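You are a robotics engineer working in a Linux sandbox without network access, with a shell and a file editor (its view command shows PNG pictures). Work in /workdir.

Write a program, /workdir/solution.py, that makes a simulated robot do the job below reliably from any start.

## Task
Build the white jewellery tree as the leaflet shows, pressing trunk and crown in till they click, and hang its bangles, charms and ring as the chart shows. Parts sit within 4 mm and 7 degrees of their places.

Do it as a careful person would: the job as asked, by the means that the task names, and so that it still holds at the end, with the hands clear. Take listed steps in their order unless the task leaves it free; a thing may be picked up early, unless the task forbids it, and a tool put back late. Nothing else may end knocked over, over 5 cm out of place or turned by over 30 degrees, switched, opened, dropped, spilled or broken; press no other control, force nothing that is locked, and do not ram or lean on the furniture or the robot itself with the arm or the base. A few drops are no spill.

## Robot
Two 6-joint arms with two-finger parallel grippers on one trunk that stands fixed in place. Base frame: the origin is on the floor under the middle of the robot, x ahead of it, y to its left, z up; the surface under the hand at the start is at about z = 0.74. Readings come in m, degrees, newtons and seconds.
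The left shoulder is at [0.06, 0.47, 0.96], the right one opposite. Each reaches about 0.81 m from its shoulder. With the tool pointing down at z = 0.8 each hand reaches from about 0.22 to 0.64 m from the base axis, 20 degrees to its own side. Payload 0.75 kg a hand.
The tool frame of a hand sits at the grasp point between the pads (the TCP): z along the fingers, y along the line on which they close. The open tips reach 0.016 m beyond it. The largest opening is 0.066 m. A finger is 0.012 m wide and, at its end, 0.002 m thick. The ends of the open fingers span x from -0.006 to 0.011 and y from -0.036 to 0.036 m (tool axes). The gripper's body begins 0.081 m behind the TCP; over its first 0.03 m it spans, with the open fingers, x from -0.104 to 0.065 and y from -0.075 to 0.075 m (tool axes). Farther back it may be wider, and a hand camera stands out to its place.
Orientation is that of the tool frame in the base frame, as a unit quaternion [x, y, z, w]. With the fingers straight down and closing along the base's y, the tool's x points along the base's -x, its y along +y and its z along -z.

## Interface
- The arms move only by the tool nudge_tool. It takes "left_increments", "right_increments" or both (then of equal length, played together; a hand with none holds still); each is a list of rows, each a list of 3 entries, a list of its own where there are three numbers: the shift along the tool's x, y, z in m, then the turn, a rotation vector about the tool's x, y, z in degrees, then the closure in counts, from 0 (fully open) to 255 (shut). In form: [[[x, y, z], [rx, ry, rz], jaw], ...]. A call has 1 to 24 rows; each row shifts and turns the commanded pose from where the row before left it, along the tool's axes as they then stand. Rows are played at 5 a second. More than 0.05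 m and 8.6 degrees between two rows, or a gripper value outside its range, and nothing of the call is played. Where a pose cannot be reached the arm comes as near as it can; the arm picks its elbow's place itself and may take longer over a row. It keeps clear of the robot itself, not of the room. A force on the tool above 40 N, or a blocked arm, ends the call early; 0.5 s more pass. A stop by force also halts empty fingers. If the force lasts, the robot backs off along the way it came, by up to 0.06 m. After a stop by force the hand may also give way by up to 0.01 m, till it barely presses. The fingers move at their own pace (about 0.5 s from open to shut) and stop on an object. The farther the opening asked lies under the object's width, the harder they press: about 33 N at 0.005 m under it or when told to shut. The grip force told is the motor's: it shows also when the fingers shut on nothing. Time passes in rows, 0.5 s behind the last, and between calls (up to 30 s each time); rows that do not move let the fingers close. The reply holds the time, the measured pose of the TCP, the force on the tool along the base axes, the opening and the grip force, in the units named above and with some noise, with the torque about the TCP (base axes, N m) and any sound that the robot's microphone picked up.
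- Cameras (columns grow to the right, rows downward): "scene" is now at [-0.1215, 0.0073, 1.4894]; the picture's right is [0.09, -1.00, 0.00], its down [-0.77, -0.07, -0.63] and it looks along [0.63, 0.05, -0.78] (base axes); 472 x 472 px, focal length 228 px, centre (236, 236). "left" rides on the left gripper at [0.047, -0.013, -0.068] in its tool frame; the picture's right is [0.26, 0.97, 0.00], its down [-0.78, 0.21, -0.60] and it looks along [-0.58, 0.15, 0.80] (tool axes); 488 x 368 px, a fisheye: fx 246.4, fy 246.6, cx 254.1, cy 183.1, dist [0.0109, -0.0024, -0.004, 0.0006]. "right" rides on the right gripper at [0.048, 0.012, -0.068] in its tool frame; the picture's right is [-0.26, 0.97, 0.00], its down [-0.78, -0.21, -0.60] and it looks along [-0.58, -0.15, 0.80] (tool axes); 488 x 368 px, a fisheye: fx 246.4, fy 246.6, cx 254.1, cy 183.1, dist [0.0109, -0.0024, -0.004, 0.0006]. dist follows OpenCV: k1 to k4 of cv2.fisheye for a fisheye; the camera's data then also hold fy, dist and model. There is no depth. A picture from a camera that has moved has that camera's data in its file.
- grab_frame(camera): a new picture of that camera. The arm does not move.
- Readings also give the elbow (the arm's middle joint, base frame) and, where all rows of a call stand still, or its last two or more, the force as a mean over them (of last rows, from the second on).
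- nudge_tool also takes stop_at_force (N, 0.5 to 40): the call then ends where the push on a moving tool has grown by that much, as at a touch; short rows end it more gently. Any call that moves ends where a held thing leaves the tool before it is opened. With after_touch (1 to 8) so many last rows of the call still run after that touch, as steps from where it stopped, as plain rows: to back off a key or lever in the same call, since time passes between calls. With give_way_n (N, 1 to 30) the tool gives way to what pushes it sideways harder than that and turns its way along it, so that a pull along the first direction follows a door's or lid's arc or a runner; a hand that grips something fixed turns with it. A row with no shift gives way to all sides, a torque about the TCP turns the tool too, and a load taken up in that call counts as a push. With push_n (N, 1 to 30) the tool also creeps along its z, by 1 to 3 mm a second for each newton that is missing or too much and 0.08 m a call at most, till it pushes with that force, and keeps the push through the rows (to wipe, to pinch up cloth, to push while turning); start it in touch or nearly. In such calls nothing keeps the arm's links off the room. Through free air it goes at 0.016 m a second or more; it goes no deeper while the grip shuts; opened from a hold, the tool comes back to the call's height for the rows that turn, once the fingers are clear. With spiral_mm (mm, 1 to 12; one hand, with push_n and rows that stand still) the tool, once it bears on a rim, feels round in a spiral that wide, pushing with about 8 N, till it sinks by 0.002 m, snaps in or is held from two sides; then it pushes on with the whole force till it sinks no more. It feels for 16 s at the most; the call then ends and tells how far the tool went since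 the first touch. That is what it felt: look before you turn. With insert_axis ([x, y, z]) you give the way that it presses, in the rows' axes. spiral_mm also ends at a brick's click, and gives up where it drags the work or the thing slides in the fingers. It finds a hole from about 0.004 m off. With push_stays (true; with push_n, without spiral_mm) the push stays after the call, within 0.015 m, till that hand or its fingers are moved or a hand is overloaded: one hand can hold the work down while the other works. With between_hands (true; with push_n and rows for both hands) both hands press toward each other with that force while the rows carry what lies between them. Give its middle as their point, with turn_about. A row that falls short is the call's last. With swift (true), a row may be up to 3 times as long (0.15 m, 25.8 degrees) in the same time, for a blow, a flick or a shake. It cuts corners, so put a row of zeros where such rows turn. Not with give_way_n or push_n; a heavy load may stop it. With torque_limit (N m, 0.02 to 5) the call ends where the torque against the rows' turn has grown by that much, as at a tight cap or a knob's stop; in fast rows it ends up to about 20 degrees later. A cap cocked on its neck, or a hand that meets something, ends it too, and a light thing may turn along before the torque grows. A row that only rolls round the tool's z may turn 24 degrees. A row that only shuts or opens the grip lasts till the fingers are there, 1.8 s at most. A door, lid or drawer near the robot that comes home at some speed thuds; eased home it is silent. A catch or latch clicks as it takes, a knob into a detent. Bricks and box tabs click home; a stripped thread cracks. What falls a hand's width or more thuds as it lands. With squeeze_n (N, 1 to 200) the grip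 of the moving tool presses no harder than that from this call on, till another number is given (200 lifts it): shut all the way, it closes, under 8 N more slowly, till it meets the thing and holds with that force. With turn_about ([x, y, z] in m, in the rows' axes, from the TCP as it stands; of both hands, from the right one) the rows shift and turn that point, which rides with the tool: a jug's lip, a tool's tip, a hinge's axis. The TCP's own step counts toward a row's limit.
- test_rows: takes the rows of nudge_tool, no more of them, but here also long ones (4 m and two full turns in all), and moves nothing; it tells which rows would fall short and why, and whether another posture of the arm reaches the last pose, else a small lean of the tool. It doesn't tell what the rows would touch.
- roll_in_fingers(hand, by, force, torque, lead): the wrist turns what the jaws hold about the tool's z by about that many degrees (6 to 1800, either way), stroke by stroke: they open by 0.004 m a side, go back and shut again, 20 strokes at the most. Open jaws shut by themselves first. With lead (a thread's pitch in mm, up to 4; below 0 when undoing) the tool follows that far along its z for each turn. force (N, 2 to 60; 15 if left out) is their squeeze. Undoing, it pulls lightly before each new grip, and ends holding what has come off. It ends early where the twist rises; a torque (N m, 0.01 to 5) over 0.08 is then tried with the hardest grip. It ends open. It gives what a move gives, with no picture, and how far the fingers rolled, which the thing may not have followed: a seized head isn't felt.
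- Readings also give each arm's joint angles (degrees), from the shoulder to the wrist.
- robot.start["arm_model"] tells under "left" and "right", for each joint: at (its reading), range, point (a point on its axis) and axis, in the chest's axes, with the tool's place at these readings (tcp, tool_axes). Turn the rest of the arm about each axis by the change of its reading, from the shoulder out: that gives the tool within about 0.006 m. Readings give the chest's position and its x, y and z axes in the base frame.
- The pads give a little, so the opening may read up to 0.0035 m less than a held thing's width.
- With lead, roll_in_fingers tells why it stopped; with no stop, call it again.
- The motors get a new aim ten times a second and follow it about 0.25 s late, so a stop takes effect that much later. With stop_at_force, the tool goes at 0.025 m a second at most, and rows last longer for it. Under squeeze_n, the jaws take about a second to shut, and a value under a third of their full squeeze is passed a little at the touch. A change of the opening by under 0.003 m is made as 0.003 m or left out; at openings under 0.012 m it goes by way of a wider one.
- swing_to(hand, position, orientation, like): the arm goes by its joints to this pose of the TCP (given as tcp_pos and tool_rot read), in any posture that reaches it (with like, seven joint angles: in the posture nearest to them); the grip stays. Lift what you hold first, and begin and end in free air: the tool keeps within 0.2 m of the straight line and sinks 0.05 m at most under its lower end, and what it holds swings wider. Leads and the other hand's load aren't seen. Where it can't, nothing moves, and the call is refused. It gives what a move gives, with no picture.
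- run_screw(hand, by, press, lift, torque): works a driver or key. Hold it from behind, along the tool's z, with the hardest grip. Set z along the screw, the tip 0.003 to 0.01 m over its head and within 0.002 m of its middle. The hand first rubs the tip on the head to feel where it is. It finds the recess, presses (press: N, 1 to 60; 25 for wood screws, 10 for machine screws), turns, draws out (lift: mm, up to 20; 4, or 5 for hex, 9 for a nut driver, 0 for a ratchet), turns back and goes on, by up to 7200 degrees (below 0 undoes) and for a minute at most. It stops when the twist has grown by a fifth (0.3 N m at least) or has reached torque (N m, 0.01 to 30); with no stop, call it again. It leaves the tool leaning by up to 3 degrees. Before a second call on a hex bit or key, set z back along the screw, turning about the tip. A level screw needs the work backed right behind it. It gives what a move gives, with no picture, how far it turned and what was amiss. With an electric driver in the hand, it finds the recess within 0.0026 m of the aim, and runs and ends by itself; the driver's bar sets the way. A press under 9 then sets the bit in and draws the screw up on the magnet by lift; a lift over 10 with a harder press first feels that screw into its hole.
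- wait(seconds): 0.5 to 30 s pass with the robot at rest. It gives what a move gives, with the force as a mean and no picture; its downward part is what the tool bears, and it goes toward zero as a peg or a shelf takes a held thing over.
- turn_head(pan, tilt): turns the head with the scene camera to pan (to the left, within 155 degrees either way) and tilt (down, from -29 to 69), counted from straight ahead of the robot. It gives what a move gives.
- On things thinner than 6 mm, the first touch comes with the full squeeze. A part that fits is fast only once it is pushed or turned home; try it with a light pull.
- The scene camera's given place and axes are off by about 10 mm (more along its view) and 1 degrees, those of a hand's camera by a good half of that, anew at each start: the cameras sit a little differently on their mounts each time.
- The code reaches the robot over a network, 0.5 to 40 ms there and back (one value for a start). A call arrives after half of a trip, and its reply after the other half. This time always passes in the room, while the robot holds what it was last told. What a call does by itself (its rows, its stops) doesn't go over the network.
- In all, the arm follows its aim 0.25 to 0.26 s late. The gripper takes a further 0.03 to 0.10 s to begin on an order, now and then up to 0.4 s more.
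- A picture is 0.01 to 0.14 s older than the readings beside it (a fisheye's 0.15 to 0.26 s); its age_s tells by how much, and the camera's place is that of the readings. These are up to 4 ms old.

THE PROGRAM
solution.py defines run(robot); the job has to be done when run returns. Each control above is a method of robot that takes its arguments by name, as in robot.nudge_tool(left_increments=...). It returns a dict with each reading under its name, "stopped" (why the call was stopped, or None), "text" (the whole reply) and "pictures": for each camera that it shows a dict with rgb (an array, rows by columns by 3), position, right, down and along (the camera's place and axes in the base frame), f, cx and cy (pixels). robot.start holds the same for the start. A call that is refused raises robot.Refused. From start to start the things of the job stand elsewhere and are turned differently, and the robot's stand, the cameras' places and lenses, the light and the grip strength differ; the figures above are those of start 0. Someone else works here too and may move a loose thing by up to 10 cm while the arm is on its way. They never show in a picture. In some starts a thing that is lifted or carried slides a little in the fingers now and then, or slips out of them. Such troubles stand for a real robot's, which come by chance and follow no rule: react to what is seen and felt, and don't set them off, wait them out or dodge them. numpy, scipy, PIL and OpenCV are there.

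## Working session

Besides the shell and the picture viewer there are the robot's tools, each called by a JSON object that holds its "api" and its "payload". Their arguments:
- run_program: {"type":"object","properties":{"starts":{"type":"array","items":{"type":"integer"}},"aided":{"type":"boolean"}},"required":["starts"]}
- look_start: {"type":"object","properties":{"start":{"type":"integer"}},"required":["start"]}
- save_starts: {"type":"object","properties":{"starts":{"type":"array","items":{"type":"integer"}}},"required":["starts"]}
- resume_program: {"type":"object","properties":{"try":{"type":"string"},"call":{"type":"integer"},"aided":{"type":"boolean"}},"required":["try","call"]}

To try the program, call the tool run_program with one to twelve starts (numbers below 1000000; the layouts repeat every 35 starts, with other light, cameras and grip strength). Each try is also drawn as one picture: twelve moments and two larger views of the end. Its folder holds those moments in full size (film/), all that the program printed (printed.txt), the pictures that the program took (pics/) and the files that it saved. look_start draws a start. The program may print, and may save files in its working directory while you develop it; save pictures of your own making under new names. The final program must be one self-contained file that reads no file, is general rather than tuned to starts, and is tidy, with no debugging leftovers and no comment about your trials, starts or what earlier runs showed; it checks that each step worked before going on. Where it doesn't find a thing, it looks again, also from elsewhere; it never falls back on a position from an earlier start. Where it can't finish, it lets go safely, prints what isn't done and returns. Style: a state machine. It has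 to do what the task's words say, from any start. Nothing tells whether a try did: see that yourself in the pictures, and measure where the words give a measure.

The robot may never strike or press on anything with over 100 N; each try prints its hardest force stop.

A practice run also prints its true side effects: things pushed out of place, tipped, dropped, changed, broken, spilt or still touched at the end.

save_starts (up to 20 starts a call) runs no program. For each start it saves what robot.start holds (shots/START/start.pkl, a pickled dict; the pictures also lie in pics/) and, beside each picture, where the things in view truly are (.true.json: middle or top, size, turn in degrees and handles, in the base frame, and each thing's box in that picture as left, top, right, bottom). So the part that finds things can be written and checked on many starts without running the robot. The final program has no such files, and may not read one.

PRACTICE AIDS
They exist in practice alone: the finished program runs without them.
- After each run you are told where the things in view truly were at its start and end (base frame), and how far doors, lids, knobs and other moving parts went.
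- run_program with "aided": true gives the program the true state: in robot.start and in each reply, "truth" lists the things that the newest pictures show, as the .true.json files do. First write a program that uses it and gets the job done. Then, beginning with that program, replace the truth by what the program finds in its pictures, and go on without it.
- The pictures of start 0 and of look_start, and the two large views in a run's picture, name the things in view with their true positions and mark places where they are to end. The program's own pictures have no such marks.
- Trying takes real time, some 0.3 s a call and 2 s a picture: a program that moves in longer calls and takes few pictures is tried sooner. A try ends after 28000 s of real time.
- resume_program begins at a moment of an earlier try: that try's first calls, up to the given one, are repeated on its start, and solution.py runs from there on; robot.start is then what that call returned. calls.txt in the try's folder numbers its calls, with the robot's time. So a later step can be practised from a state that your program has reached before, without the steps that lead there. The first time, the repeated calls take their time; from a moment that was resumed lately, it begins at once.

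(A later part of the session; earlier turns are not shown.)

```bash
cd /workdir && cat src/find.py; cat src/scene.py
```

```text
# ----------------------------------------------------------- finding things

WORKTOP = np.array([[-0.23, -0.53, 0], [0.28, 0.36, 0.1]])


def find_tray(scene, view):
    """Place the tray by a picture of the scene camera; says whether it was seen."""
    tray, marks, results = scene.tray, [scene.tray, scene.foot], []
    tray.local = middle = pose([0.45, 0, TABLE])
    outlines = [Outline(view, mark, marks) for mark in marks]
    steps = grid(np.arange(-0.2, 0.25, 0.006), np.arange(-0.25, 0.25, 0.006), [0], [0], [0], rad([-2, 0, 2]))
    scores = search(outlines, tray, steps, 2)
    for _ in range(5):
        step = steps[scores.argmax()]
        scores[norm(steps[:, :2] - step[:2], axis=1) < 0.012] = 0
        tray.local = middle @ untwist(step)
        outlines, _ = fit([(view, mark) for mark in marks], [tray.doubt(15, 1.5)], marks, (4, 3, 2))
        results.append((agreement(outlines)[0], tray.local))
    share, seen = max(results, key=lambda result: result[0])
    heading = deg(math.atan2(seen[1, 0], seen[0, 0]))
    tray.local = yawed(np.r_[seen[:2, 3], TABLE], heading if abs(heading) > 4 else 0)
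    view.node.local = tray.local @ inv(seen) @ view.node.T
    return share > 0.3


def find_mount(scene, arm):
    """Find where a hand's camera sits from how it sees the fingers; says whether it did."""
    camera, pairs = Node(MOUNT[arm.hand]).doubt(8, 0.7), []
    for opening in (0.03, 0.047, FULL_OPENING):
        arm.set_jaws(opening, rest=4)
        view = View(scene.robot.grab_frame(camera=arm.hand)["pictures"][arm.hand], camera)
        view.set_balance(200 / np.percentile(view.raw.mean(2), 80))
        pairs += [(view, Node(pose(EY * (side * arm.opening / 2 + 0.0002)), finger_shape(side))) for side in (1, -1)]
    shifts = np.arange(-0.021, 0.0211, 0.0015)
    steps, results = grid(shifts, shifts, shifts, [0], [0], [0]), []
    scores = search([Outline(view, finger, []) for view, finger in pairs[2:]], camera, steps, 6)
    for _ in range(6):
        step, camera.local = steps[scores.argmax()], MOUNT[arm.hand]
        scores[norm(steps - step, axis=1) < 0.004] = 0
        results.append((agreement(fit(pairs, [camera], [], (16, 8, 4, 2.5, 2.5), step)[0])[0], camera.local))
    share, arm.mount = max(results, key=lambda result: result[0])
    camera.local, arm.field = arm.mount, view
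    for corners in arm.gripper.pieces(FULL_OPENING)[:5]:
        view.cover(corners)
    dev.share = share, sorted(r[0] for r in results)
    return share > 0.5


def find_signs(scene, view):
    """Place the leaflet and the chart, white cards on the wooden table, by a picture of the scene camera."""
    places = grid(scene.tray.T[0, 3] + np.arange(0.15, 0.5, 0.008), np.arange(-0.6, 0.7, 0.01), [TABLE + 0.004])
    scene.signs, white, wood = [], likeness(view.rgb, WHITE), likeness(view.rgb, WOOD)
    for width, height in SIGNS:
        border = np.array([(0, y, 1, 0) for y in np.linspace(-0.45, 0.45, 12)]
                          + [(up, side / 2, 0, -side) for up in np.linspace(0.1, 0.7, 6) for side in (1, -1)])
        inside, outside = [(border[:, :2] * [height, width] + inset * border[:, 2:]) @ [SIGN_UP, EY] / 1e3 for inset in (8, -10)]
        best = []
        for turn in range(-40, 41, 4):
            scores = np.prod([tint[view.cells(view.project(places[:, None] + apply(yawed(0, turn), points)))]
                              for tint, points in ((white, inside), (wood, outside))], 0).mean(1)
            for other in scene.signs:
                scores[np.abs(places[:, 1] - other.T[1, 3]) < 0.28] = 0
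            best.append((scores.max(), yawed(places[scores.argmax()], turn)))
        scene.signs.append(Node(max(best, key=lambda each: each[0])[1], sign_shape(width, height)))
        dev.note("sign", max(b[0] for b in best), twist(scene.signs[-1].T) * U)


def scan(scene, box, distance):
    """Look into a box till each place in it has been seen from several sides; gives the views."""
    (x, y, z), arms = np.transpose(box), [arm for arm in scene.arms if not arm.held]
    points = grid(*[np.linspace(low, high, 2 + int((high - low) / 0.04)) for low, high in (x, y)], np.arange(*z, 0.12) + 0.035)
    points = points[scene.solids().from_boxes(points) > 0]
    near, need, views = norm(points[:, None] - points, axis=2) < 0.13, np.full(len(points), 3.0), []
    for arm in arms:
        own = (SIDE[arm.hand] * (points[:, 1] - scene.foot.T[1, 3]) <= 0) | (len(arms) == 1)
        while (near @ (own * need)).max() > 6:
            wanted = near[(near @ (own * need ** 2)).argmax()] & (need > 0)
            view = scene.look_anew(arm, points[wanted], distance, views, height=0.11)
            views += [view] if view else []
            need = np.maximum(need - np.maximum(view.sees(points, 1.6 * distance) if view else 0, 0.5 * wanted), 0)
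    for view in views:
        view.set_balance(view.arm.balance)
    return views


def patch(view, body):
    """The pixels that a flat, convex body takes up."""
    local = apply(inv(view.node.T) @ body.T, body.shape.samples[:, :3])
    rim, mask = np.int32(np.rint(view.pixels(local[local[:, 2] > 0]))), np.zeros_like(view.clear)
    return (cv2.fillPoly(mask, [cv2.convexHull(rim)], 1) if len(rim) else mask) > 0


def trust(scene, view, on_foot):
    """How far each pixel can speak of a missing part: not where it shows something known."""
    known = np.uint8(np.any([patch(view, sign) for sign in scene.signs], 0))
    known[view.cells(view.project(apply(scene.foot.T, scene.foot.shape.samples[:, :3])))] = 1
    known = cv2.dilate(known, np.ones((7, 7), np.uint8))
    beads = scene.solids().beads
    sizes = beads[:, 3] * view.focal[0] / norm(beads[:, :3] - view.eye, axis=1)
    for (u, v), size in zip(np.rint(view.project(beads[:, :3])), sizes):
        cv2.circle(known, (int(u), int(v)), int(size + 2.5), 1, -1)
    return np.where(on_foot, 0.3, 1) * (known == 0)


def standing_out(scene, view, on_foot, material):
    """How much each pixel looks like a material and unlike the ground behind it."""
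    ground = cv2.medianBlur(view.raw, 61)
    if on_foot.any():
        white = np.where(on_foot[..., None], view.raw, np.uint8(np.median(view.raw[on_foot], 0)))
        ground[on_foot] = cv2.medianBlur(white, 31)[on_foot]
    contrast = np.abs(np.log((view.rgb + 20) / (ground * np.float32(view.balance) + 20))).max(2)
    odd = ramp(contrast * (1 + on_foot), 0.06, 0.16) * likeness(view.rgb, material)
    if material == WHITE:
        uv = view.project(apply(scene.tray.T, grid(range(-145, 150, 15), range(-355, 360, 15), [MAT_TOP]) / 1e3))
        values = view.rgb.mean(2)
        odd *= ramp(values / np.percentile(np.r_[values[view.cells(uv[view.shows(uv, 1.0)])], 40], 35), 1.15, 1.45)
    return cv2.dilate(np.float32(odd), np.ones((3, 3), np.uint8))


class Volume:
    """How well many views agree that each place in and around a box holds some material."""

    CELL = 0.003

    def __init__(self, scene, views, box, material):
        self.low = np.maximum(box[0] - 0.045, [-9, -9, TABLE - 0.006])
        axes = [np.arange(low, high + 0.045, self.CELL, np.float32) for low, high in zip(self.low, box[1])]
        floor = grid(axes[1], axes[0], np.zeros(1, np.float32))[:, [1, 0, 2]]
        votes, voters = np.zeros((2, len(axes[2]), len(floor)), np.float32)
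        for view in views:
            on_foot, back = patch(view, scene.foot), np.float32(inv(view.node.T))
            odd, say = standing_out(scene, view, on_foot, material), trust(scene, view, on_foot)
            say, ground = np.maximum(say, odd * (say > 0)), apply(back, floor)
            for layer, height in enumerate(axes[2]):
                local = ground + height * back[:3, 2]
                distance = np.sqrt(dot(local, local))
                near = np.flatnonzero((distance < 0.55) & (local[:, 2] > 0.5 * distance))
                cells = view.cells(view.pixels(local[near]))
                weight = (view.depth[cells] > distance[near]) * say[cells] * ramp(distance[near], 0.6, 0.3)
                votes[layer, near] += weight * odd[cells]
                voters[layer, near] += weight
        self.values = ramp(votes / (voters + 0.7), 0.25, 0.8).reshape([len(axis) for axis in axes[::-1]])

    def places(self, cells):
        return self.low + self.CELL * np.transpose(np.unravel_index(cells, self.values.shape)[::-1])

    def leave_out(self, space):
        full = np.flatnonzero(self.values)
        margin = np.clip(space.from_boxes(self.places(full)), 0, 0.005)
        self.values.flat[full[space.from_solids(self.places(full)) < margin]] = 0

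    def proposals(self, shape, count):
        """Poses in which a shape fills the volume best."""
        beads = shape.beads[(shape.beads[:, 2] > 0) | (shape.material != WHITE)]
        girth = beads[:, 3] - 0.05 * norm(beads[:, :3] - beads[:, :3].mean(0), axis=1)
        anchor = beads[girth.argmax()]
        inner = beads[:, :3] - anchor[:3]
        halo = (inner[:, None] + (beads[:, None, 3:] + 0.007) * unit(random.normal(size=(len(beads), 20, 3)))).reshape(-1, 3)
        halo = halo[(norm(halo[:, None] - inner, axis=2) - beads[:, 3]).min(1) > 0.006]
        thick = ndimage.gaussian_filter(self.values, max(1, 0.6 * anchor[3] / self.CELL))
        ridge = np.flatnonzero(thick > np.maximum(0.9 * ndimage.maximum_filter(thick, 5), 0.3 * thick.max()))
        if not len(ridge):
            return []
        ridge = ridge[spread_out(self.places(ridge), 500, 0.004)]
        blurred = ndimage.gaussian_filter(ndimage.maximum_filter(self.values, 3) + self.values, 1.2)
        turns = Rotation.random(8000, random)
        offsets = np.intp(np.rint(turns.as_matrix() @ inner[spread_out(inner, 24)].T / self.CELL))
        offsets = np.einsum("nip,i->pn", offsets, np.array(blurred.strides[::-1]) // blurred.itemsize)
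        best = [k for cell in ridge for k in np.argpartition(-blurred.take(cell + offsets, mode="clip").sum(0), 3)[:3]]
        places, turns = np.repeat(self.places(ridge), 3, 0), turns[best].as_matrix()
        inner, halo = inner[spread_out(inner, 50)], halo[spread_out(halo, 50)]
        probes, weights = np.vstack([inner, halo]), np.r_[np.full(len(inner), 1 / len(inner)), np.full(len(halo), -0.7 / len(halo))]
        sharp = ndimage.gaussian_filter(self.values, 0.6)
        for values, size, kept in ((blurred, 1, 200), (blurred, 0.6, 60), (sharp, 0.5, 20), (sharp, 0.25, count)):
            scores = np.full(len(places), -np.inf)
            for k in range(min(60, 12000 // len(places))):
                step = random.normal(size=(2, len(places), 3)) * size * (k > 0)
                moved, turned = places + 0.002 * step[0], turns @ Rotation.from_rotvec(0.1 * step[1]).as_matrix()
                cells = (np.moveaxis(turned @ probes.T + (moved - self.low)[..., None], 1, 0) / self.CELL)[::-1]
                tried = ndimage.map_coordinates(values, cells, order=1) @ weights
                better = tried > scores
                places[better], turns[better], scores[better] = moved[better], turned[better], tried[better]
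            chosen, bodies = [], np.swapaxes(turns @ inner.T, 1, 2) + places[:, None]
            while len(chosen) < kept and scores.max() > 0.15:
                chosen.append(scores.argmax())
                apart = cKDTree(bodies[chosen[-1]]).query(bodies[:, :12])[0].mean(1)
                scores = scores * np.where(apart < 0.004, 0, np.where(apart < 0.03, 0.8 if kept == count else 0.97, 1))
            if not chosen:
                return []
            places, turns = places[chosen], turns[chosen]
        return [pose(place, turn) @ pose(-anchor[:3]) for place, turn in zip(places, turns)]


def refit(scene, views, body, least_share=0.33):
    """Fit a body to the views that show it best; gives the share of its outline that they bear out, or 0."""
    points = apply(body.T, body.shape.samples[:, :3])
    worth = [view.sees(points, 0.7).mean() / norm(points.mean(0) - view.eye) for view in views]
    pairs = [(views[k], body) for k in np.argsort(worth)[-5:]]
    return locate(pairs, [body], [other for other in scene.bodies() if other not in scene.signs + [body]]
                  + [body] * (body in scene.parts), least_share, 8)


def rebase(scene, views=None):
    """Place the tray and the foot anew, for they may have been moved."""
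    views = views or scan(scene, scene.foot.T[:3, 3] + [mm(-150, -120, -30), mm(50, 120, 0)], 0.26)
    scene.misfits = 0
    for body in (scene.tray, scene.foot):
        refit(scene, views, body.doubt((25, 25, 0), (0, 0, 4)))
        dev.note("REBASE", twist(body.local) * U)
        body.doubt((1, 1, 0.05), (0.02, 0.02, 0.5))


def hunt(scene, views, box):
    """Seek all missing parts in some views of a box."""
    volumes = {}
    for (material, _), alike in itertools.groupby([part for part in scene.parts if not part.found],
                                                  lambda part: (part.shape.material, type(part))):
        if material not in volumes:
            volumes = {material: Volume(scene, views, box, material)}
        volume, finds = volumes[material], []
        volume.leave_out(scene.solids())
        dev.volumes = getattr(dev, "volumes", [])[-5:] + [volume.values.max(0)]
        for part in alike:
            for T in volume.proposals(part.shape, 5):
                part.parent, part.local = None, T
                part.doubt(0, 0).loosen(2, 4)
                finds.append((refit(scene, views, part, part.least_share + 0.03), part, part.local, part.cov))
                dev.note("proposal", part.name, (part.middle - scene.tray.T[:3, 3]) * 1e3, part.T[:3, 2], "%.2f" % finds[-1][0])
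        for share, part, T, cov in sorted(finds, key=lambda find: -find[0]):
            if share and not part.found:
                part.local, part.cov = T, cov
                part.found = np.mean(scene.solids().from_solids(part.beads[:, :3]) < -0.0025) < 0.2
                dev.note("FOUND", part.name, part.found, "%.2f" % share, (part.middle - scene.tray.T[:3, 3]) * 1e3, part.T[:3, 2])


def examine(scene, part):
    """Look at a part closely from three sides, and note whether it is there."""
    views = []
    arms = sorted([arm for arm in scene.arms if not arm.held], key=lambda arm: norm(SHOULDER[arm.hand] - part.middle))
    for arm in np.repeat(arms, 3):
        view = len(views) < 3 and scene.look_anew(arm, part.marks, 0.15, views)
        views += [view] if view else []
    part.found = bool(views) and refit(scene, views, part.doubt(0, 0).loosen(2.5, 4), part.least_share + 0.06) > 0
    return part.found


# ---------------------------------------------------------------- the scene

SIGHT = unit([-0.26, 0, 0.96])


def posture_cost(q, room):
    """Dislike of joint limits, a straight wrist and a stretched elbow; endless beyond the limits."""
    cost = 2 * ramp(room, rad(12), 0) + 2 * ramp(np.abs(q[..., 4]), rad(20), rad(5)) + 8 * ramp(q[..., 2], rad(42), rad(26))
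    return np.where((room > 0) & (np.abs(q[..., 4]) > 1.5 * STRAIGHT_WRIST), cost, np.inf)


def viewpoints(arm, target, distances):
    """Random tool poses from which a hand's camera faces a point, and their lines of sight."""
    tools = random_poses(len(distances))
    sights = tools[:, :3, :3] @ SIGHT
    return shifted(tools, target - sights * distances[:, None] - tools[:, :3, :3] @ arm.mount[:3, 3]), sights


class Scene:
    """Both arms, and all that they have seen of the table."""

    def __init__(self, robot):
        self.robot = robot
        self.arms = [Arm(robot, hand) for hand in HANDS]
        self.arms[0].other, self.arms[1].other = self.arms[::-1]
        self.tray = Node(pose([0.45, 0, TABLE]), tray_shape())
        self.foot = Node(pose(mm(*FOOT_PLACE)), foot_shape(), self.tray).doubt([1, 1, 0.05], [0.02, 0.02, 0.5])
        self.room = [Node(np.eye(4), stand_shape()), Node(np.eye(4), surroundings_shape(), self.tray)]
        self.parts, self.signs, self.misfits = kit(self.foot), [], 0

    def bodies(self):
        return [self.tray, self.foot] + self.signs + [part for part in self.parts if part.found]

    def space(self, arm, without=None, alone=False):
        """The room that an arm has; `alone` leaves out the other arm, which can be moved away."""
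        other = arm.other
        left_out = (without, arm.held, other.held if alone else None)
        beads = [body.beads for body in self.bodies() if body not in left_out]
        boxes = [(inv(body.T @ pose(box[:3])), box[3:], apply(body.T, box[:3])[2] + box[5])
                 for body in self.bodies() + self.room if not len(body.shape.beads) for box in body.shape.boxes]
        load, brink = None, -np.inf
        if arm.held and arm.held is not without:
            load = np.c_[apply(arm.held.local, arm.held.shape.beads[:, :3]), arm.held.shape.beads[:, 3]]
            brink = self.tray.T[0, 3] - 0.11
        return Space(arm, np.vstack(beads + ([] if alone else [other.beads()])), boxes, load, brink)

    def solids(self):
        """The space that all known things take up, without the robot."""
        return self.space(self.arms[0], alone=True)

    def move(self, arm, goal):
        """Bring an arm to a posture through free air, sending the other away if it is in the way."""
        space, other = self.space(arm), arm.other
        crowded = space.room(goal[None]) < min(0.02, self.space(arm, alone=True).room(goal[None])[0] - 0.001)
        path = None if crowded and not other.held else space.route(goal)
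        if path is None and not other.held and norm(other.q - PARKED) > 0.2:
            other.travel(self.space(other).route(PARKED) or [other.q], stay=True)
            path = self.space(arm).route(goal)
        if path is None:
            raise Setback(f"the {arm.hand} arm has no free way")
        arm.way_out = []
        arm.travel(path, stay=True)

    # Looking

    def picture(self, camera, node=None, balance=(1, 1, 1)):
        view = View(self.robot.grab_frame(camera=camera)["pictures"][camera], node, balance)
        for arm in self.arms:
            for corners in arm.gripper.pieces(arm.opening)[:5 if arm.hand == camera else None]:
                view.cover(apply(arm.tool.T, corners))
            if arm.hand != camera:
                links, cube = arm.links(arm.q)[:, :3], 0.04 * grid(*[(-1, 1)] * 3)
                for a, b in ((SHOULDER[arm.hand], links[0]), (links[0], links[-2]), links[-2:]):
                    view.cover(np.vstack([a + cube, b + cube]))
        return view

    def look(self, arm):
        """Take a picture with a hand, and learn from the fixed things in it where the hand is."""
        view = self.picture(arm.hand, arm.camera_node(), arm.balance)
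        stem = [self.foot] + [part for part in self.parts if part.placed and part.clicks]
        play = 0.05 if self.foot.share > 0.65 else 1.0
        self.foot.loosen((play, play, 0), (0, 0, 0.7 * play), self.foot.T)
        for part in stem[1:]:
            part.loosen(0.05, 0.1, part.T)
        if locate([(view, mark) for mark in [self.tray] + stem], [view.node] + stem, self.bodies(), 0.38, 12):
            arm.learn(view.node)
            self.misfits = self.misfits + 1 if self.foot.share < 0.5 else self.misfits // 2
        else:
            self.misfits += view.sees(apply(self.tray.T, self.tray.shape.samples[:, :3]), 0.4).mean() > 0.15
        view.node, view.arm = arm.camera_node(), arm
        if len(arm.whites) < 150:
            arm.whites += white_samples(view, self.foot)
        return view

    def vantage(self, arm, points, distance, dislike, height=0.0, coming=()):
        """A posture in free air from which the hand's camera sees some points, or None.

        It keeps well clear of the other arm's coming postures, and looks past the first of them.
        """
        stretch = random.uniform(0, 1, 3000) ** 2
        tools, sights = viewpoints(arm, points.mean(0), distance * (1 + stretch))
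        q, room = arm.solve(tools)
        cost = posture_cost(q, room) + 2 * norm((q - arm.q) * LEVERS, axis=2) + (dislike(sights) + 3 * stretch)[:, None]
        q, cost = q[np.arange(len(q)), cost.argmin(1)], cost.min(1)
        cost[apply_each(tools, np.vstack(arm.gripper.pieces(FULL_OPENING)))[..., 2].min(1) < TABLE + height] = np.inf
        spaces = [self.space(arm)] + [Space(arm, arm.other.beads(each), []) for each in coming]
        best, least = None, np.inf
        for rank, some in enumerate(np.argsort(cost)[:600].reshape(15, -1)):
            some = some[cost[some] < least - 0.25 * rank]
            for space, margin in zip(spaces, [0.022] + [0.029] * len(coming)):
                some = some[space.room(q[some], FULL_OPENING) > margin]
            for k in some:
                seen = arm.field.shows(arm.field.pixels(apply(inv(tools[k] @ arm.mount), points)), 1.0)
                seen &= ~np.any([space.blocks((tools[k] @ arm.mount)[:3, 3], points) for space in spaces[:2]], 0)
                total = cost[k] + (25 if len(coming) else 10) * np.mean(~seen)
                best, least = (q[k], total) if total < least else (best, least)
        dev.note("vantage", arm.hand, "%.1f" % least)
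        return best

    def take_post(self, arm, *wishes):
        """Bring a hand to a vantage and open it; says whether there was one. Without one the arm is parked."""
        goal = self.vantage(arm, *wishes)
        self.move(arm, PARKED if goal is None else goal)
        if arm.jaw:
            arm.set_jaws(FULL_OPENING)
        return goal is not None

    def look_anew(self, arm, points, distance, views, height=0.0):
        """A view down on some points from another side than earlier views had, or None."""
        middle = points.mean(0)
        earlier = [unit(middle - view.eye) for view in views if view.sees(middle, 2 * distance)]

        def dislike(sights):
            return 8 * np.abs(sights[:, 2] + 0.9) + sum(4 * ramp(norm(sights - old, axis=1), 0.7, 0) for old in earlier)

        return self.look(arm) if self.take_post(arm, points, distance, dislike, height) else None

    def watch(self, part, *arms, beside=(), starts=(), stray=4):
        """Fit a part, and others beside it, to new pictures; says how well they bear it out."""
        views, parent = [self.look(arm) for arm in arms], part.parent
        for view in views:
            if view.arm.held is part:
                part.attach(view.node)
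        bodies = [part, *beside]
        share = locate(list(itertools.product(views, bodies)), bodies + [view.node for view in views],
                       self.bodies(), part.least_share, 8, starts, stray)
        for view in views if share else ():
            view.arm.learn(view.node)
        part.attach(parent)
        return share


def locate(pairs, free, occluders, least_share, least_weight, starts=(), stray=1):
    """Fit nodes, searching within the doubt of the first; gives the share of it that edges bear out.

    Where that fits poorly, the first node may stray by so many times its doubt, if it gains well by that.
    If it is not seen, the share is 0 and the nodes stay as they were.
    """
    node, saved, doubt = free[0], [each.local for each in free], free[0].cov
    outlines = [o for o in (Outline(view, body, occluders) for view, body in pairs) if len(o.uv)]
    if not outlines:
        return 0.0
    slopes = np.vstack([o.slopes(node) for o in outlines])
    blur, results = np.sqrt(np.mean(dot(slopes @ doubt, slopes))), []
    for scale in sorted({1, stray}):
        steps = [np.zeros(6), *starts]
        if scale > 1 and max(result[1] for result in results) > 0.6:
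            break
        if blur * scale > 3:
            guesses = 1.3 * scale * random.multivariate_normal(np.zeros(6), doubt, 3000)
            steps += list(guesses[np.argsort(-search(outlines, node, guesses, 4))[:4]])
        for step in steps:
            node.cov = doubt * scale ** 2
            fitted, cov = fit(pairs, free, occluders, (12, 8, 4, 2.5) if blur * scale > 2 else (6, 3), step)
            share, weight = agreement(fitted, node if node.shape else None)
            share *= weight > least_weight
            results.append((share - max(0.12, 12 / (weight + 1)) * (scale > 1), share, fitted, cov, [each.local for each in free]))
            for each, local in zip(free, saved):
                each.local, node.cov = local, doubt
            if share > 0.7 and not len(starts):
                break
    merit, share, fitted, cov, poses = max(results, key=lambda result: result[0])
    dev.note("locate", getattr(node, "name", "camera"), "blur %.1f share %.2f w %.0f" % (blur, share, agreement(fitted, node if node.shape else None)[1]), merit > least_share, "STRAY from %.2f" % results[0][1] if merit < share else "", twist(inv(saved[0]) @ poses[0]) * U, np.sqrt(np.diag(cov))[:6] * U, "|", *["%.2f/%.0f" % agreement(fitted, b) for b in dict.fromkeys(b for _, b in pairs) if b is not node])
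    dev.show(list(dict.fromkeys(v for v, _ in pairs))[-2:], fitted, getattr(node, "name", "camera"))
    for _, body in pairs:
        borne_out, weight = agreement(fitted, body)
        body.share = borne_out if weight > 25 else 1
    if merit <= least_share:
        return 0.0
    for k, each in enumerate(free):
        each.local, each.cov = poses[k], cov[6 * k:6 * k + 6, 6 * k:6 * k + 6]
    return share


def white_samples(view, foot):
    """Colours of the white foot's top, scaled to their mean."""
    points = apply(foot.T, grid(mm(-45, -25, 15, 30), np.linspace(-0.08, 0.08, 10), [0]))
    uv = view.project(points)
    colours = np.float32(view.raw[view.cells(uv[view.shows(uv, 1.0)])])
    colours = colours[(colours.min(1) > 70) & (colours.max(1) < 252)]
    return list(colours.mean(1, keepdims=True) / colours)
```

```bash
cd /workdir && cat src/plan.py; sed -n 1,120p src/shapes.py
```

```text
# ---------------------------------------------------------- choosing grasps

JAW_SLACK, STANDOFF, LIFT, HANDOVER_COST = 0.012, 0.05, 0.04 * EZ, 8.0


def room_cost(room, least):
    return np.where(room > least, 2.5 * ramp(room, least + 0.005, least) + 0.7 * ramp(room, 0.02, 0), np.inf)


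def lever_cost(grasps, pressed=False):
    """Dislike of holding a part far from its peg, which would make the peg jam."""
    pinch = apply_each(grasps["T"], PINCH[None])[:, 0]
    lever = norm(pinch[:, :2], axis=1) * (1 + pressed)
    return (lever / 0.016) ** 2 + 20 * ramp(lever, 0.038, 0.07) + pinch[:, 2] / 0.1


def present_grasp(arm):
    return np.array([(inv(arm.held.local), arm.opening + 0.002, 0, 0, 0)], GRASP)


def by_width(measure, poses, widths):
    """Apply a measure of room to poses in groups of the same jaw opening."""
    room = np.zeros(len(poses))
    for width in np.unique(widths):
        room[widths == width] = measure(poses[widths == width], width)
    return room


class Planner:
    """Finds the cheapest chain of grasps that takes one part from where it is to its place."""

    ALOFT = pose([0, 0, 2.0])

    def __init__(self, scene, part, shunned=(), lenience=0.0):
        self.scene, self.part, self.shunned, self.lenience, self.known = scene, part, shunned, lenience, {}

    def grasps(self):
        """The part's grasps, and for one that is not held, more around those that have the most room."""
        grasps = [self.fitting(self.part.grasps(self.part.T[2, :3]))]
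        for arm in self.scene.arms if not any(arm.held for arm in self.scene.arms) else ():
            grasps.append(self.roomiest(arm, self.fitting(jiggled(self.roomiest(arm, grasps[0], 30), 30)), 12))
        return np.concatenate(grasps)

    def fitting(self, grasps):
        """Those of some grasps for which the part's own shape leaves room."""
        own = Space(self.scene.arms[0], self.part.shape.beads + [0, 0, 2.0, 0], [])
        grasps = grasps[by_width(own.hand_room, self.ALOFT @ grasps["T"], grasps["width"]) > -0.0015]
        room = np.min([by_width(own.hand_room, backed(self.ALOFT @ grasps["T"], back), grasps["width"] + JAW_SLACK)
                       for back in (0, 0.025)], 0)
        grasps["cost"] += 2 * ramp(room, 0.0055, 0.002)
        for T in self.shunned:
            grasps["cost"] += 4 * ramp(norm(grasps["T"][:, :3, 2] - T[:3, 2], axis=1), 0.5, 0.1)
        return grasps[room > 0.002]

    def roomiest(self, arm, grasps, count):
        tools = self.part.T @ grasps["T"]
        reach = arm.solve(tools)[1].max(1)
        grasps, tools, reach = (each[reach > -0.03] for each in (grasps, tools, reach))
        space, room = self.scene.space(arm, self.part, alone=True), 0.2 * reach
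        for poses, slack in ((tools, JAW_SLACK), (tools, 0), (backed(tools, STANDOFF), JAW_SLACK), (shifted(tools, LIFT), 0)):
            alive = room > -0.012
            room[alive] = np.minimum(room[alive], by_width(space.hand_room, poses[alive], grasps["width"][alive] + slack))
        return grasps[np.argsort(0.0004 * grasps["cost"] - room)[:count]]

    def rate(self, arm, grasps, forms, dislikes, shifts, least):
        """Costs of holding the part in the best of some equivalent poses and shifting it from there.

        Gives, for each grasp, the cost, the part's pose and the joints at the first shift,
        where the hand also has to come or go along its fingers.
        """
        tools, least = (forms[:, None] @ grasps["T"]).reshape(-1, 4, 4), least - self.lenience
        widths = np.tile(grasps["width"], len(forms))
        keys = np.c_[tools[:, :3].reshape(-1, 12), widths] @ np.sqrt(np.arange(2.5, 15))
        _, first, spread = np.unique(keys.round(7), return_index=True, return_inverse=True)
        tools, widths = tools[first], widths[first]
        stops = [shifted(tools, shift) for shift in shifts]
        stops += [backed(stops[0], back) for back in np.linspace(0, STANDOFF, 4)]
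        q, room = arm.solve(np.array(stops))
        cost = (posture_cost(q, room).max(0) + 0.3 * norm((q[0] - arm.q) * LEVERS, axis=2)
                + np.where(np.abs(q - q[0]).max((0, 3)) < rad(45), 0, np.inf))
        q, cost = q[:, np.arange(len(tools)), cost.argmin(1)], cost.min(1)
        space, room = self.scene.space(arm, self.part, alone=True), np.where(np.isfinite(cost), 1.0, -1.0)
        for k, joints in enumerate(q):
            alive, slack = np.flatnonzero(room > least), JAW_SLACK * (k >= len(shifts))
            room[alive] = np.minimum(room[alive], by_width(space.room, joints[alive], widths[alive] + slack))
        cost = (cost + room_cost(room, least))[spread].reshape(len(forms), -1) + np.c_[dislikes]
        form = cost.argmin(0)
        return cost.min(0), forms[form], q[0][spread].reshape(len(forms), -1, 6)[form, np.arange(len(grasps))]

    def lifts(self):
        """The shifts that take the part into the air: up, out from under things, or off the branch on which it hangs."""
        part = self.part
        for other in self.scene.parts:
            if not (part.peg or other.peg) and other.homeward and other.support.placed:
                offset = (part.T - other.goal)[:3, 3] @ other.support.T[:3, :3]
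                if norm(other.way[1:] - offset, axis=1).min() < 7 * other.slack:
                    ahead = other.way[norm(other.way, axis=1) > norm(offset)]
                    return list((ahead[::-1] - offset) @ other.support.T[:3, :3].T)
        ways = [[LIFT]] + [[0.007 * EZ, 0.009 * EZ + aside, LIFT + aside] for aside in np.kron([[0.015], [0.035]], compass(12))]
        space, beads, steps = self.scene.space(self.scene.arms[0], part, alone=True), part.beads, np.linspace(0.25, 1, 4)[:, None]
        paths = [np.vstack([a + steps * (b - a) for a, b in itertools.pairwise([0 * LIFT] + way)]) for way in ways]
        costs = [ramp(space.around(path[path[:, 2] > 0.006, None] + beads[:, :3], beads[:, 3]), 0.003, -0.006).max()
                 + 3 * norm(path[-1, :2]) for path in paths]
        return ways[0 if part.stands or part.parent else np.argmin(costs)]

    def shut_in_by(self, piece):
        """Whether a piece, once in its place, would leave the part only a few of its ways to be picked up."""
        counts, kept = [], (piece.parent, piece.local)
        for piece.parent, piece.local in (kept, piece.home):
            counts.append(sum(np.isfinite(self.picking(arm)[0]).sum() for arm in self.scene.arms))
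        piece.parent, piece.local = kept
        return counts[1] < min(0.8 * counts[0], 40)

    def awkwardness(self, places):
        """Dislike of leaving the part at places that are crowded, or far off for one of the hands."""
        space, local = self.scene.space(self.scene.arms[0], self.part, alone=True), apply(inv(self.scene.tray.T), places)
        around = places[..., None, :] + np.kron([[0.025], [0.045], [0.065]], compass(12)) + 0.004 * EZ
        return 12 * np.mean(space.from_solids(around) < 0.003, -1) + 10 * local[..., 0] + 5 * np.abs(local[..., 1])

    def divert(self):
        """Bind the part for the handiest free stopover; says whether there is one."""
        scene, part, options = self.scene, self.part, []
        space, beads = scene.space(scene.arms[0], part, alone=True), part.shape.beads
        beads, holds = beads[beads[:, 2] >= 0], []
        for arm in scene.arms:
            if arm.held is part:
                holds.append((arm, present_grasp(arm), 0))
            elif not arm.other.held:
                cost = self.picking(arm)[0] + self.grasps["cost"]
                best = varied(self.grasps, cost, 12)
                holds += [(arm, self.grasps[best], cost[best])] * bool(best)
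        part.support = scene.tray
        for part.seat, dislike in part.stopovers():
            if (space.around(apply(part.goal, beads[:, :3]) + 0.012 * EZ, beads[:, 3]) > 0.008
                    and norm(space.beads[:, :3] - part.goal[:3, 3], axis=1).min() > 0.03):
                costs = [(cost + self.placing(arm, grasps)[0]).min() for arm, grasps, cost in holds]
                options.append((min(costs + [20]) + dislike + self.awkwardness(part.goal[:3, 3]), part.seat))
        part.support, part.seat = (scene.tray, min(options, key=lambda option: option[0])[1]) if options else part.home
        self.known = {}
        return bool(options)

    def picking(self, arm):
        cost, _, q = self.rate(arm, self.grasps, self.part.T[None], [0], [0 * LIFT] + self.lifts(), 0.0008)
        return cost + self.part.stands * lever_cost(self.grasps), q

    def placing(self, arm, grasps):
        part = self.part
        turns, dislikes = part.endings()
        cost, form, q = self.rate(arm, grasps, part.goal @ turns, dislikes, part.way[::-1] @ part.support.T[:3, :3].T, 0.003)
        camera_above = (form @ grasps["T"])[:, 2, 0]
        return cost + bool(part.peg) * (lever_cost(grasps, part.clicks) + 0.5 + 0.5 * camera_above), form, q

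    def onward(self, arm, depth):
        """For each grasp of an arm, the cost of getting the part to its place by so many handovers."""
        if (arm, depth) not in self.known:
            if depth:
                cost, later = np.full(len(self.grasps), np.inf), self.onward(arm.other, depth - 1)
                for k in varied(self.grasps, later, 5):
                    mixed = self.grasps["cost"] + random.uniform(0, 3, len(cost))
                    cost = np.minimum(cost, self.beside(arm.other, self.grasps[k], mixed) + later[k] + HANDOVER_COST)
            else:
                cost = self.placing(arm, self.grasps)[0] + self.grasps["cost"]
            self.known[arm, depth] = cost
        return self.known[arm, depth]

    def beside(self, giver, grasp, cost, most=250):
        """Costs of the other hand's grasps, with the room that the giver's grasp leaves them."""
        beads = np.vstack([giver.gripper.beads(grasp["width"] + slack) for slack in (0, JAW_SLACK)])
        space = Space(giver.other, np.c_[apply(self.ALOFT @ grasp["T"], beads[:, :3]), beads[:, 3]], [])
        best, total = np.argsort(cost)[:min(most, np.isfinite(cost).sum())], np.full(len(cost), np.inf)
        room = by_width(space.hand_room, self.ALOFT @ self.grasps["T"][best], self.grasps["width"][best] + JAW_SLACK)
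        total[best] = cost[best] + room_cost(room, max(0.008 - self.lenience, 0.005))
        return total

    def meeting(self, giver, given, taken):
        """The cost of a place in the air where both tools can take their poses on the part, and the joints there."""
        count, arms = 4000, (giver, giver.other)
        middle = self.scene.tray.T[0, 3]
        poses = random_poses(count, [middle - 0.17, -0.2, 0.86], [middle, 0.2, 1.08])
        cost, joints = 6 * (poses[:, 2, 3] - 0.86) + 3 * ramp(poses[:, 0, 3], middle - 0.09, middle - 0.17), []
        for arm, T in zip(arms, (given, taken)):
            q, room = arm.solve(np.array([backed(poses @ np.resize(T, poses.shape), back) for back in (0, STANDOFF)]))
            each = (posture_cost(q, room).max(0) + 0.5 * norm((q[0] - arm.q) * LEVERS, axis=2)
                    + np.where(np.abs(q[1] - q[0]).max(2) < rad(40), 0, np.inf))
            joints.append(q[:, np.arange(count), each.argmin(1)])
            cost += each.min(1)
        best = np.argsort(cost)[:min(150, np.isfinite(cost).sum())]
        for arm, q in zip(arms, joints):
            space = self.scene.space(arm, self.part, alone=True)
            for stop in q:
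                best = best[space.room(stop[best], 0.04) > 0.02]
        beads = self.part.shape.beads
        best = best[space.around(apply_each(poses[best], beads[:, :3]), beads[:, 3]) > 0.02] if len(best) else best
        return (cost[best[0]], joints[0][0, best[0]], joints[1][0, best[0]]) if len(best) else (np.inf, None, None)

    def showing_place(self, arm, sights):
        """Joints that hold the part where the other hand can look at it along one of some lines in the part's frame."""
        tools, along = viewpoints(arm.other, self.part.shape.beads[:, :3].mean(0), np.full(20000, 0.16))
        _, joints, _ = self.meeting(arm, inv(self.part.local), tools[(along @ sights.T).max(1) > 0.95])
        return arm.q if joints is None else joints

    def way_back(self, arm):
        """Tool poses that lead an opened hand off the part, with the most room on the way."""
        tool, count = arm.tool.T, 80
        bends = unit(np.linspace(0, 1, count)[:, None, None] * random.normal(size=(count, 2, 3)) * [[0.25], [0.9]] - tool[:3, 2])
        tools = shifted(tool, np.cumsum(np.repeat(bends, (3, 5), 1), 1) * STANDOFF / 8)
        room = self.scene.space(arm).hand_room(tools.reshape(-1, 4, 4), arm.opening).reshape(count, -1)
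        q, limits = arm.solve(tools)
        strain = (np.minimum(posture_cost(q, limits), 30) + 5 * np.abs(q - arm.q).max(3) ** 2).min(2).max(1)
        cost = 8 * (ramp(room, 0.01, -0.005) ** 2).sum(1) + 0.3 * strain + 0.5 * (bends @ tool[:3, 2]).sum(1)
        return list(tools[cost.argmin(), [2, -1]])

    def resting_place(self, arm):
        """Joints that hold the part, as flat as can be, a lift's height over a free place on the mat, or None."""
        tools = self.scene.tray.T @ random_poses(6000, mm(-130, -330, 0), mm(100, 330, 0))
        hand, load = arm.gripper.beads(arm.opening + JAW_SLACK), self.scene.space(arm).load
        beads = np.vstack([hand[::4], load[::2]])
        tools[:, 2, 3] = TABLE + MAT_TOP / 1e3 + 0.004 + LIFT[2] - (tools[:, 2, :3] @ beads[:, :3].T - beads[:, 3]).min(1)
        q, room = arm.solve(np.array([tools, shifted(tools, -LIFT)]))
        middles = apply_each(tools, load[None, :, :3].mean(1))
        cost = 200 * middles[..., 2] + 2 * self.awkwardness(middles * [1, 1, 0] + (TABLE + MAT_TOP / 1e3) * EZ)
        cost = (posture_cost(q, room).max(0) + cost).ravel()
        q = q[0].reshape(-1, 6)[np.argsort(cost)[:min(300, np.isfinite(cost).sum())]]
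        return next(iter(q[self.scene.space(arm).room(q) > 0.028]), None)

    def passing(self, giver, grasp, depths=(1, 2, 3)):
        """The cost of going on by handovers, the other hand's grasp and both arms' joints."""
        best = np.inf, None, None
        for depth in depths:
            if depth * HANDOVER_COST + 4 < best[0]:
                cost = self.beside(giver, grasp, self.onward(giver.other, depth - 1)) + HANDOVER_COST
                for k in varied(self.grasps, cost, 4):
                    if cost[k] + 2 < best[0]:
                        extra, *joints = self.meeting(giver, grasp["T"], self.grasps["T"][k])
                        best = min(best, (cost[k] + extra, self.grasps[k], joints), key=lambda plan: plan[0])
        return best

    def first_grasp(self):
        """The arm, grasp and joints with which to pick the part up, or None.

        A lenient planner makes do with a grasp from which the part can only be laid down elsewhere.
        """
        picks = {arm: self.picking(arm) for arm in self.scene.arms}
        least, choice = np.inf, None
        for arm, (cost, q) in picks.items():
            if self.lenience and cost.min() + 60 < least:
                least, choice = cost.min() + 60, (arm, self.grasps[cost.argmin()], q[cost.argmin()])
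                dev.cost = round(float(least), 1), -1
        for depth, arm in itertools.product(range(4), picks):
            cost, q = picks[arm]
            if cost.min() + depth * HANDOVER_COST + 4 * bool(depth) >= least:
                continue
            cost = cost + (self.grasps["cost"] if depth else self.onward(arm, 0))
            later = self.onward(arm.other, depth - 1) + HANDOVER_COST + 2 if depth else np.zeros(1)
            choices = varied(self.grasps, cost, 8 if depth else 1)
            if depth == 1:
                choices += [self.beside(arm.other, self.grasps[k], cost).argmin() for k in varied(self.grasps, later, 5)]
            for k in choices:
                if cost[k] + later.min() < least:
                    total = cost[k] + (self.passing(arm, self.grasps[k], [depth])[0] if depth else 0)
                    if total < least:
                        least, choice = total, (arm, self.grasps[k], q[k])
                        dev.cost = round(float(least), 1), depth
        return choice


def varied(grasps, cost, count):
    """Indices of the cheapest grasps that differ well from one another."""
    cost, chosen = cost.copy(), []
    marks = np.c_[grasps["T"][:, :3, 2], (grasps["T"][:, :3, 3] + 0.008 * grasps["T"][:, :3, 2]) / 0.02]
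    while len(chosen) < count and np.isfinite(cost).any():
        chosen.append(cost.argmin())
        cost += 4 * ramp(norm(marks - marks[chosen[-1]], axis=1), 1.2, 0.3)
        cost[chosen[-1]] = np.inf
    return chosen


# ------------------------------------------------------------ shape models

(ANY, WHITE, WOOD, LIGHT, SILVER, GOLD, RED, ORANGE, YELLOW, GREEN, TEAL, BLUE, PURPLE) = range(13)


class Shape:
    """Solids (rods, tubes, boxes) and samples of the outlines that they show. Built in mm.

    A sample holds its place, tangent, outward direction, the normal of its face, a signed
    radius (on the outline of a rod), its spacing, the material inside, and whether it shows
    only against the background. The beads are spheres that fill the rods and tubes.
    """

    def __init__(self, material=WHITE, spacing=2.5):
        self.material, self.spacing = material, spacing
        self.samples = np.zeros((0, 16))
        self.rods = np.zeros((0, 9))
        self.boxes = np.zeros((0, 6))
        self.beads = np.zeros((0, 4))

    def _sample(self, places, tangent, spacing, out=0, face=0, radius=0, material=None, rim=False):
        rows = np.zeros((len(places), 16))
        rows[:, 0:3], rows[:, 3:6], rows[:, 6:9], rows[:, 9:12] = places / 1e3, tangent, out, face
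        rows[:, 12], rows[:, 13], rows[:, 15] = radius / 1e3, spacing / 1e3, rim
        rows[:, 14] = self.material if material is None else material
        self.samples = np.vstack([self.samples, rows])

    def _along(self, a, b):
        n = max(2, int(min(norm(b - a) / self.spacing + 0.437, 60)))
        return (np.arange(n) + 0.5) / n, norm(b - a) / n

    def fill(self, places, radii):
        self.beads = np.vstack([self.beads, np.c_[places, radii * np.ones(len(places))] / 1e3])

    def line(self, a, b, out, face=0, material=None, rim=False):
        a, b = np.array(a, float), np.array(b, float)
        s, spacing = self._along(a, b)
        self._sample(a + s[:, None] * (b - a), unit(b - a), spacing, out, face, material=material, rim=rim)

    def circle(self, centre, radius, face=0, outward=1, rim=False, count=20):
        """A circle about z; with outward -1 it is the mouth of a bore."""
        out = compass(count)
        self._sample(centre + radius * out, cross(EZ, out), 2 * np.pi * radius / count,
                     outward * out, face, rim=rim)

    def rod(self, a, b, ra, rb=None, flat_ends=False):
        a, b, rb = np.array(a, float), np.array(b, float), ra if rb is None else rb
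        self.rods = np.vstack([self.rods, np.r_[a, b, ra, rb, 0] / 1e3])
        s, spacing = self._along(a, b)
        for side in (1, -1):
            self._sample(a + s[:, None] * (b - a), unit(b - a), spacing, radius=side * (ra + s * (rb - ra)))
        inset = min(0.5, 0.6 * ra / norm(b - a)) if flat_ends else 0
        s = np.linspace(inset, 1 - inset, 2 + int(norm(b - a) / max(ra, 4)))
        self.fill(a + s[:, None] * (b - a), ra + s * (rb - ra))

    def drum(self, low, high, ra, rb):
        """An upright rod with flat ends."""
        self.rod(low * EZ, high * EZ, ra, rb, flat_ends=True)
        self.circle(low * EZ, ra)
        self.circle(high * EZ, rb)

    def ball(self, centre, radius):
        turn = np.arange(6)[:, None] * 2.4
        height = (np.arange(6)[:, None] + 0.5) / 6
        tangents = np.hstack([np.sqrt(1 - height ** 2) * np.hstack([np.cos(turn), np.sin(turn)]), height])
        for side in (1, -1):
            self._sample(np.tile(np.array(centre, float), (6, 1)), tangents, 0.8 * radius, radius=side * radius)
        self.fill([centre], radius)

    def limb(self, points, *radii):
        """A chain of rods with a round tip; its girth runs through the given radii."""
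        radii = np.interp(np.linspace(0, 1, len(points)), np.linspace(0, 1, len(radii)), radii)
        for k in range(len(points) - 1):
            self.rod(points[k], points[k + 1], radii[k], radii[k + 1])
        self.ball(points[-1], radii[-1])

    def band(self, outer, inner, width):
        """A short tube about z."""
        self.rods = np.vstack([self.rods, np.r_[-width / 2 * EZ, width / 2 * EZ, outer, outer, inner] / 1e3])
        wall = (outer - inner) / 2
        for side in (1, -1):
            self._sample(np.outer([-0.3, 0, 0.3], width * EZ), EZ, width / 3, radius=side * outer)
            for radius, outward in ((outer, 1), (inner, -1)):
                self.circle(side * width / 2 * EZ, radius, side * EZ, outward, True, 24 + int(outer))
        for z in (wall - width / 2, 0, width / 2 - wall):
            self.fill(compass(int(1.3 * outer)) * (inner + wall) + z * EZ, wall + 0.3)

    def peg(self, half_x, half_y, length):
        """A square-cut wooden peg under the origin."""
        self.block(0, 0, half_x, half_y, -length, 0, ANY, top=False)
        self.outline((0, 0, -length), half_x, half_y, material=ANY, face=-EZ)
        self.fill(np.outer([half_x - length, -half_x], EZ), half_y)

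    def outline(self, centre, half_x, half_y, yaw=0.0, outward=1, material=None, face=EZ):
        """A level rectangle; with outward -1 it is the mouth of a hole."""
        R = rot(EZ * rad(yaw))
        for u, v, hu, hv in ((R[:, 0], R[:, 1], half_x, half_y), (R[:, 1], R[:, 0], half_y, half_x)):
            for side in (1, -1):
                middle = np.array(centre) + side * hu * u
                self.line(middle - hv * v, middle + hv * v, outward * side * u, face, material)

    def box(self, x, y, half_x, half_y, low, high):
        self.boxes = np.vstack([self.boxes, np.r_[x, y, (low + high) / 2, half_x, half_y, (high - low) / 2] / 1e3])

    def block(self, x, y, half_x, half_y, low, high, material=None, top=True, sides=True):
        self.box(x, y, half_x, half_y, low, high)
        if top:
            self.outline((x, y, high), half_x, half_y, material=material)
        for u, v, hu, hv in ((EX, EY, half_x, half_y), (EY, EX, half_y, half_x)) if sides else ():
            for side in (1, -1):
                middle = np.array([x, y, low]) + side * hu * u
                self.line(middle - hv * v, middle + hv * v, -EZ, side * u, material)
                for end in (1, -1):
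                    corner = middle + end * hv * v
                    self.line(corner, corner + EZ * (high - low), end * v, side * u, material)


def compass(count):
```

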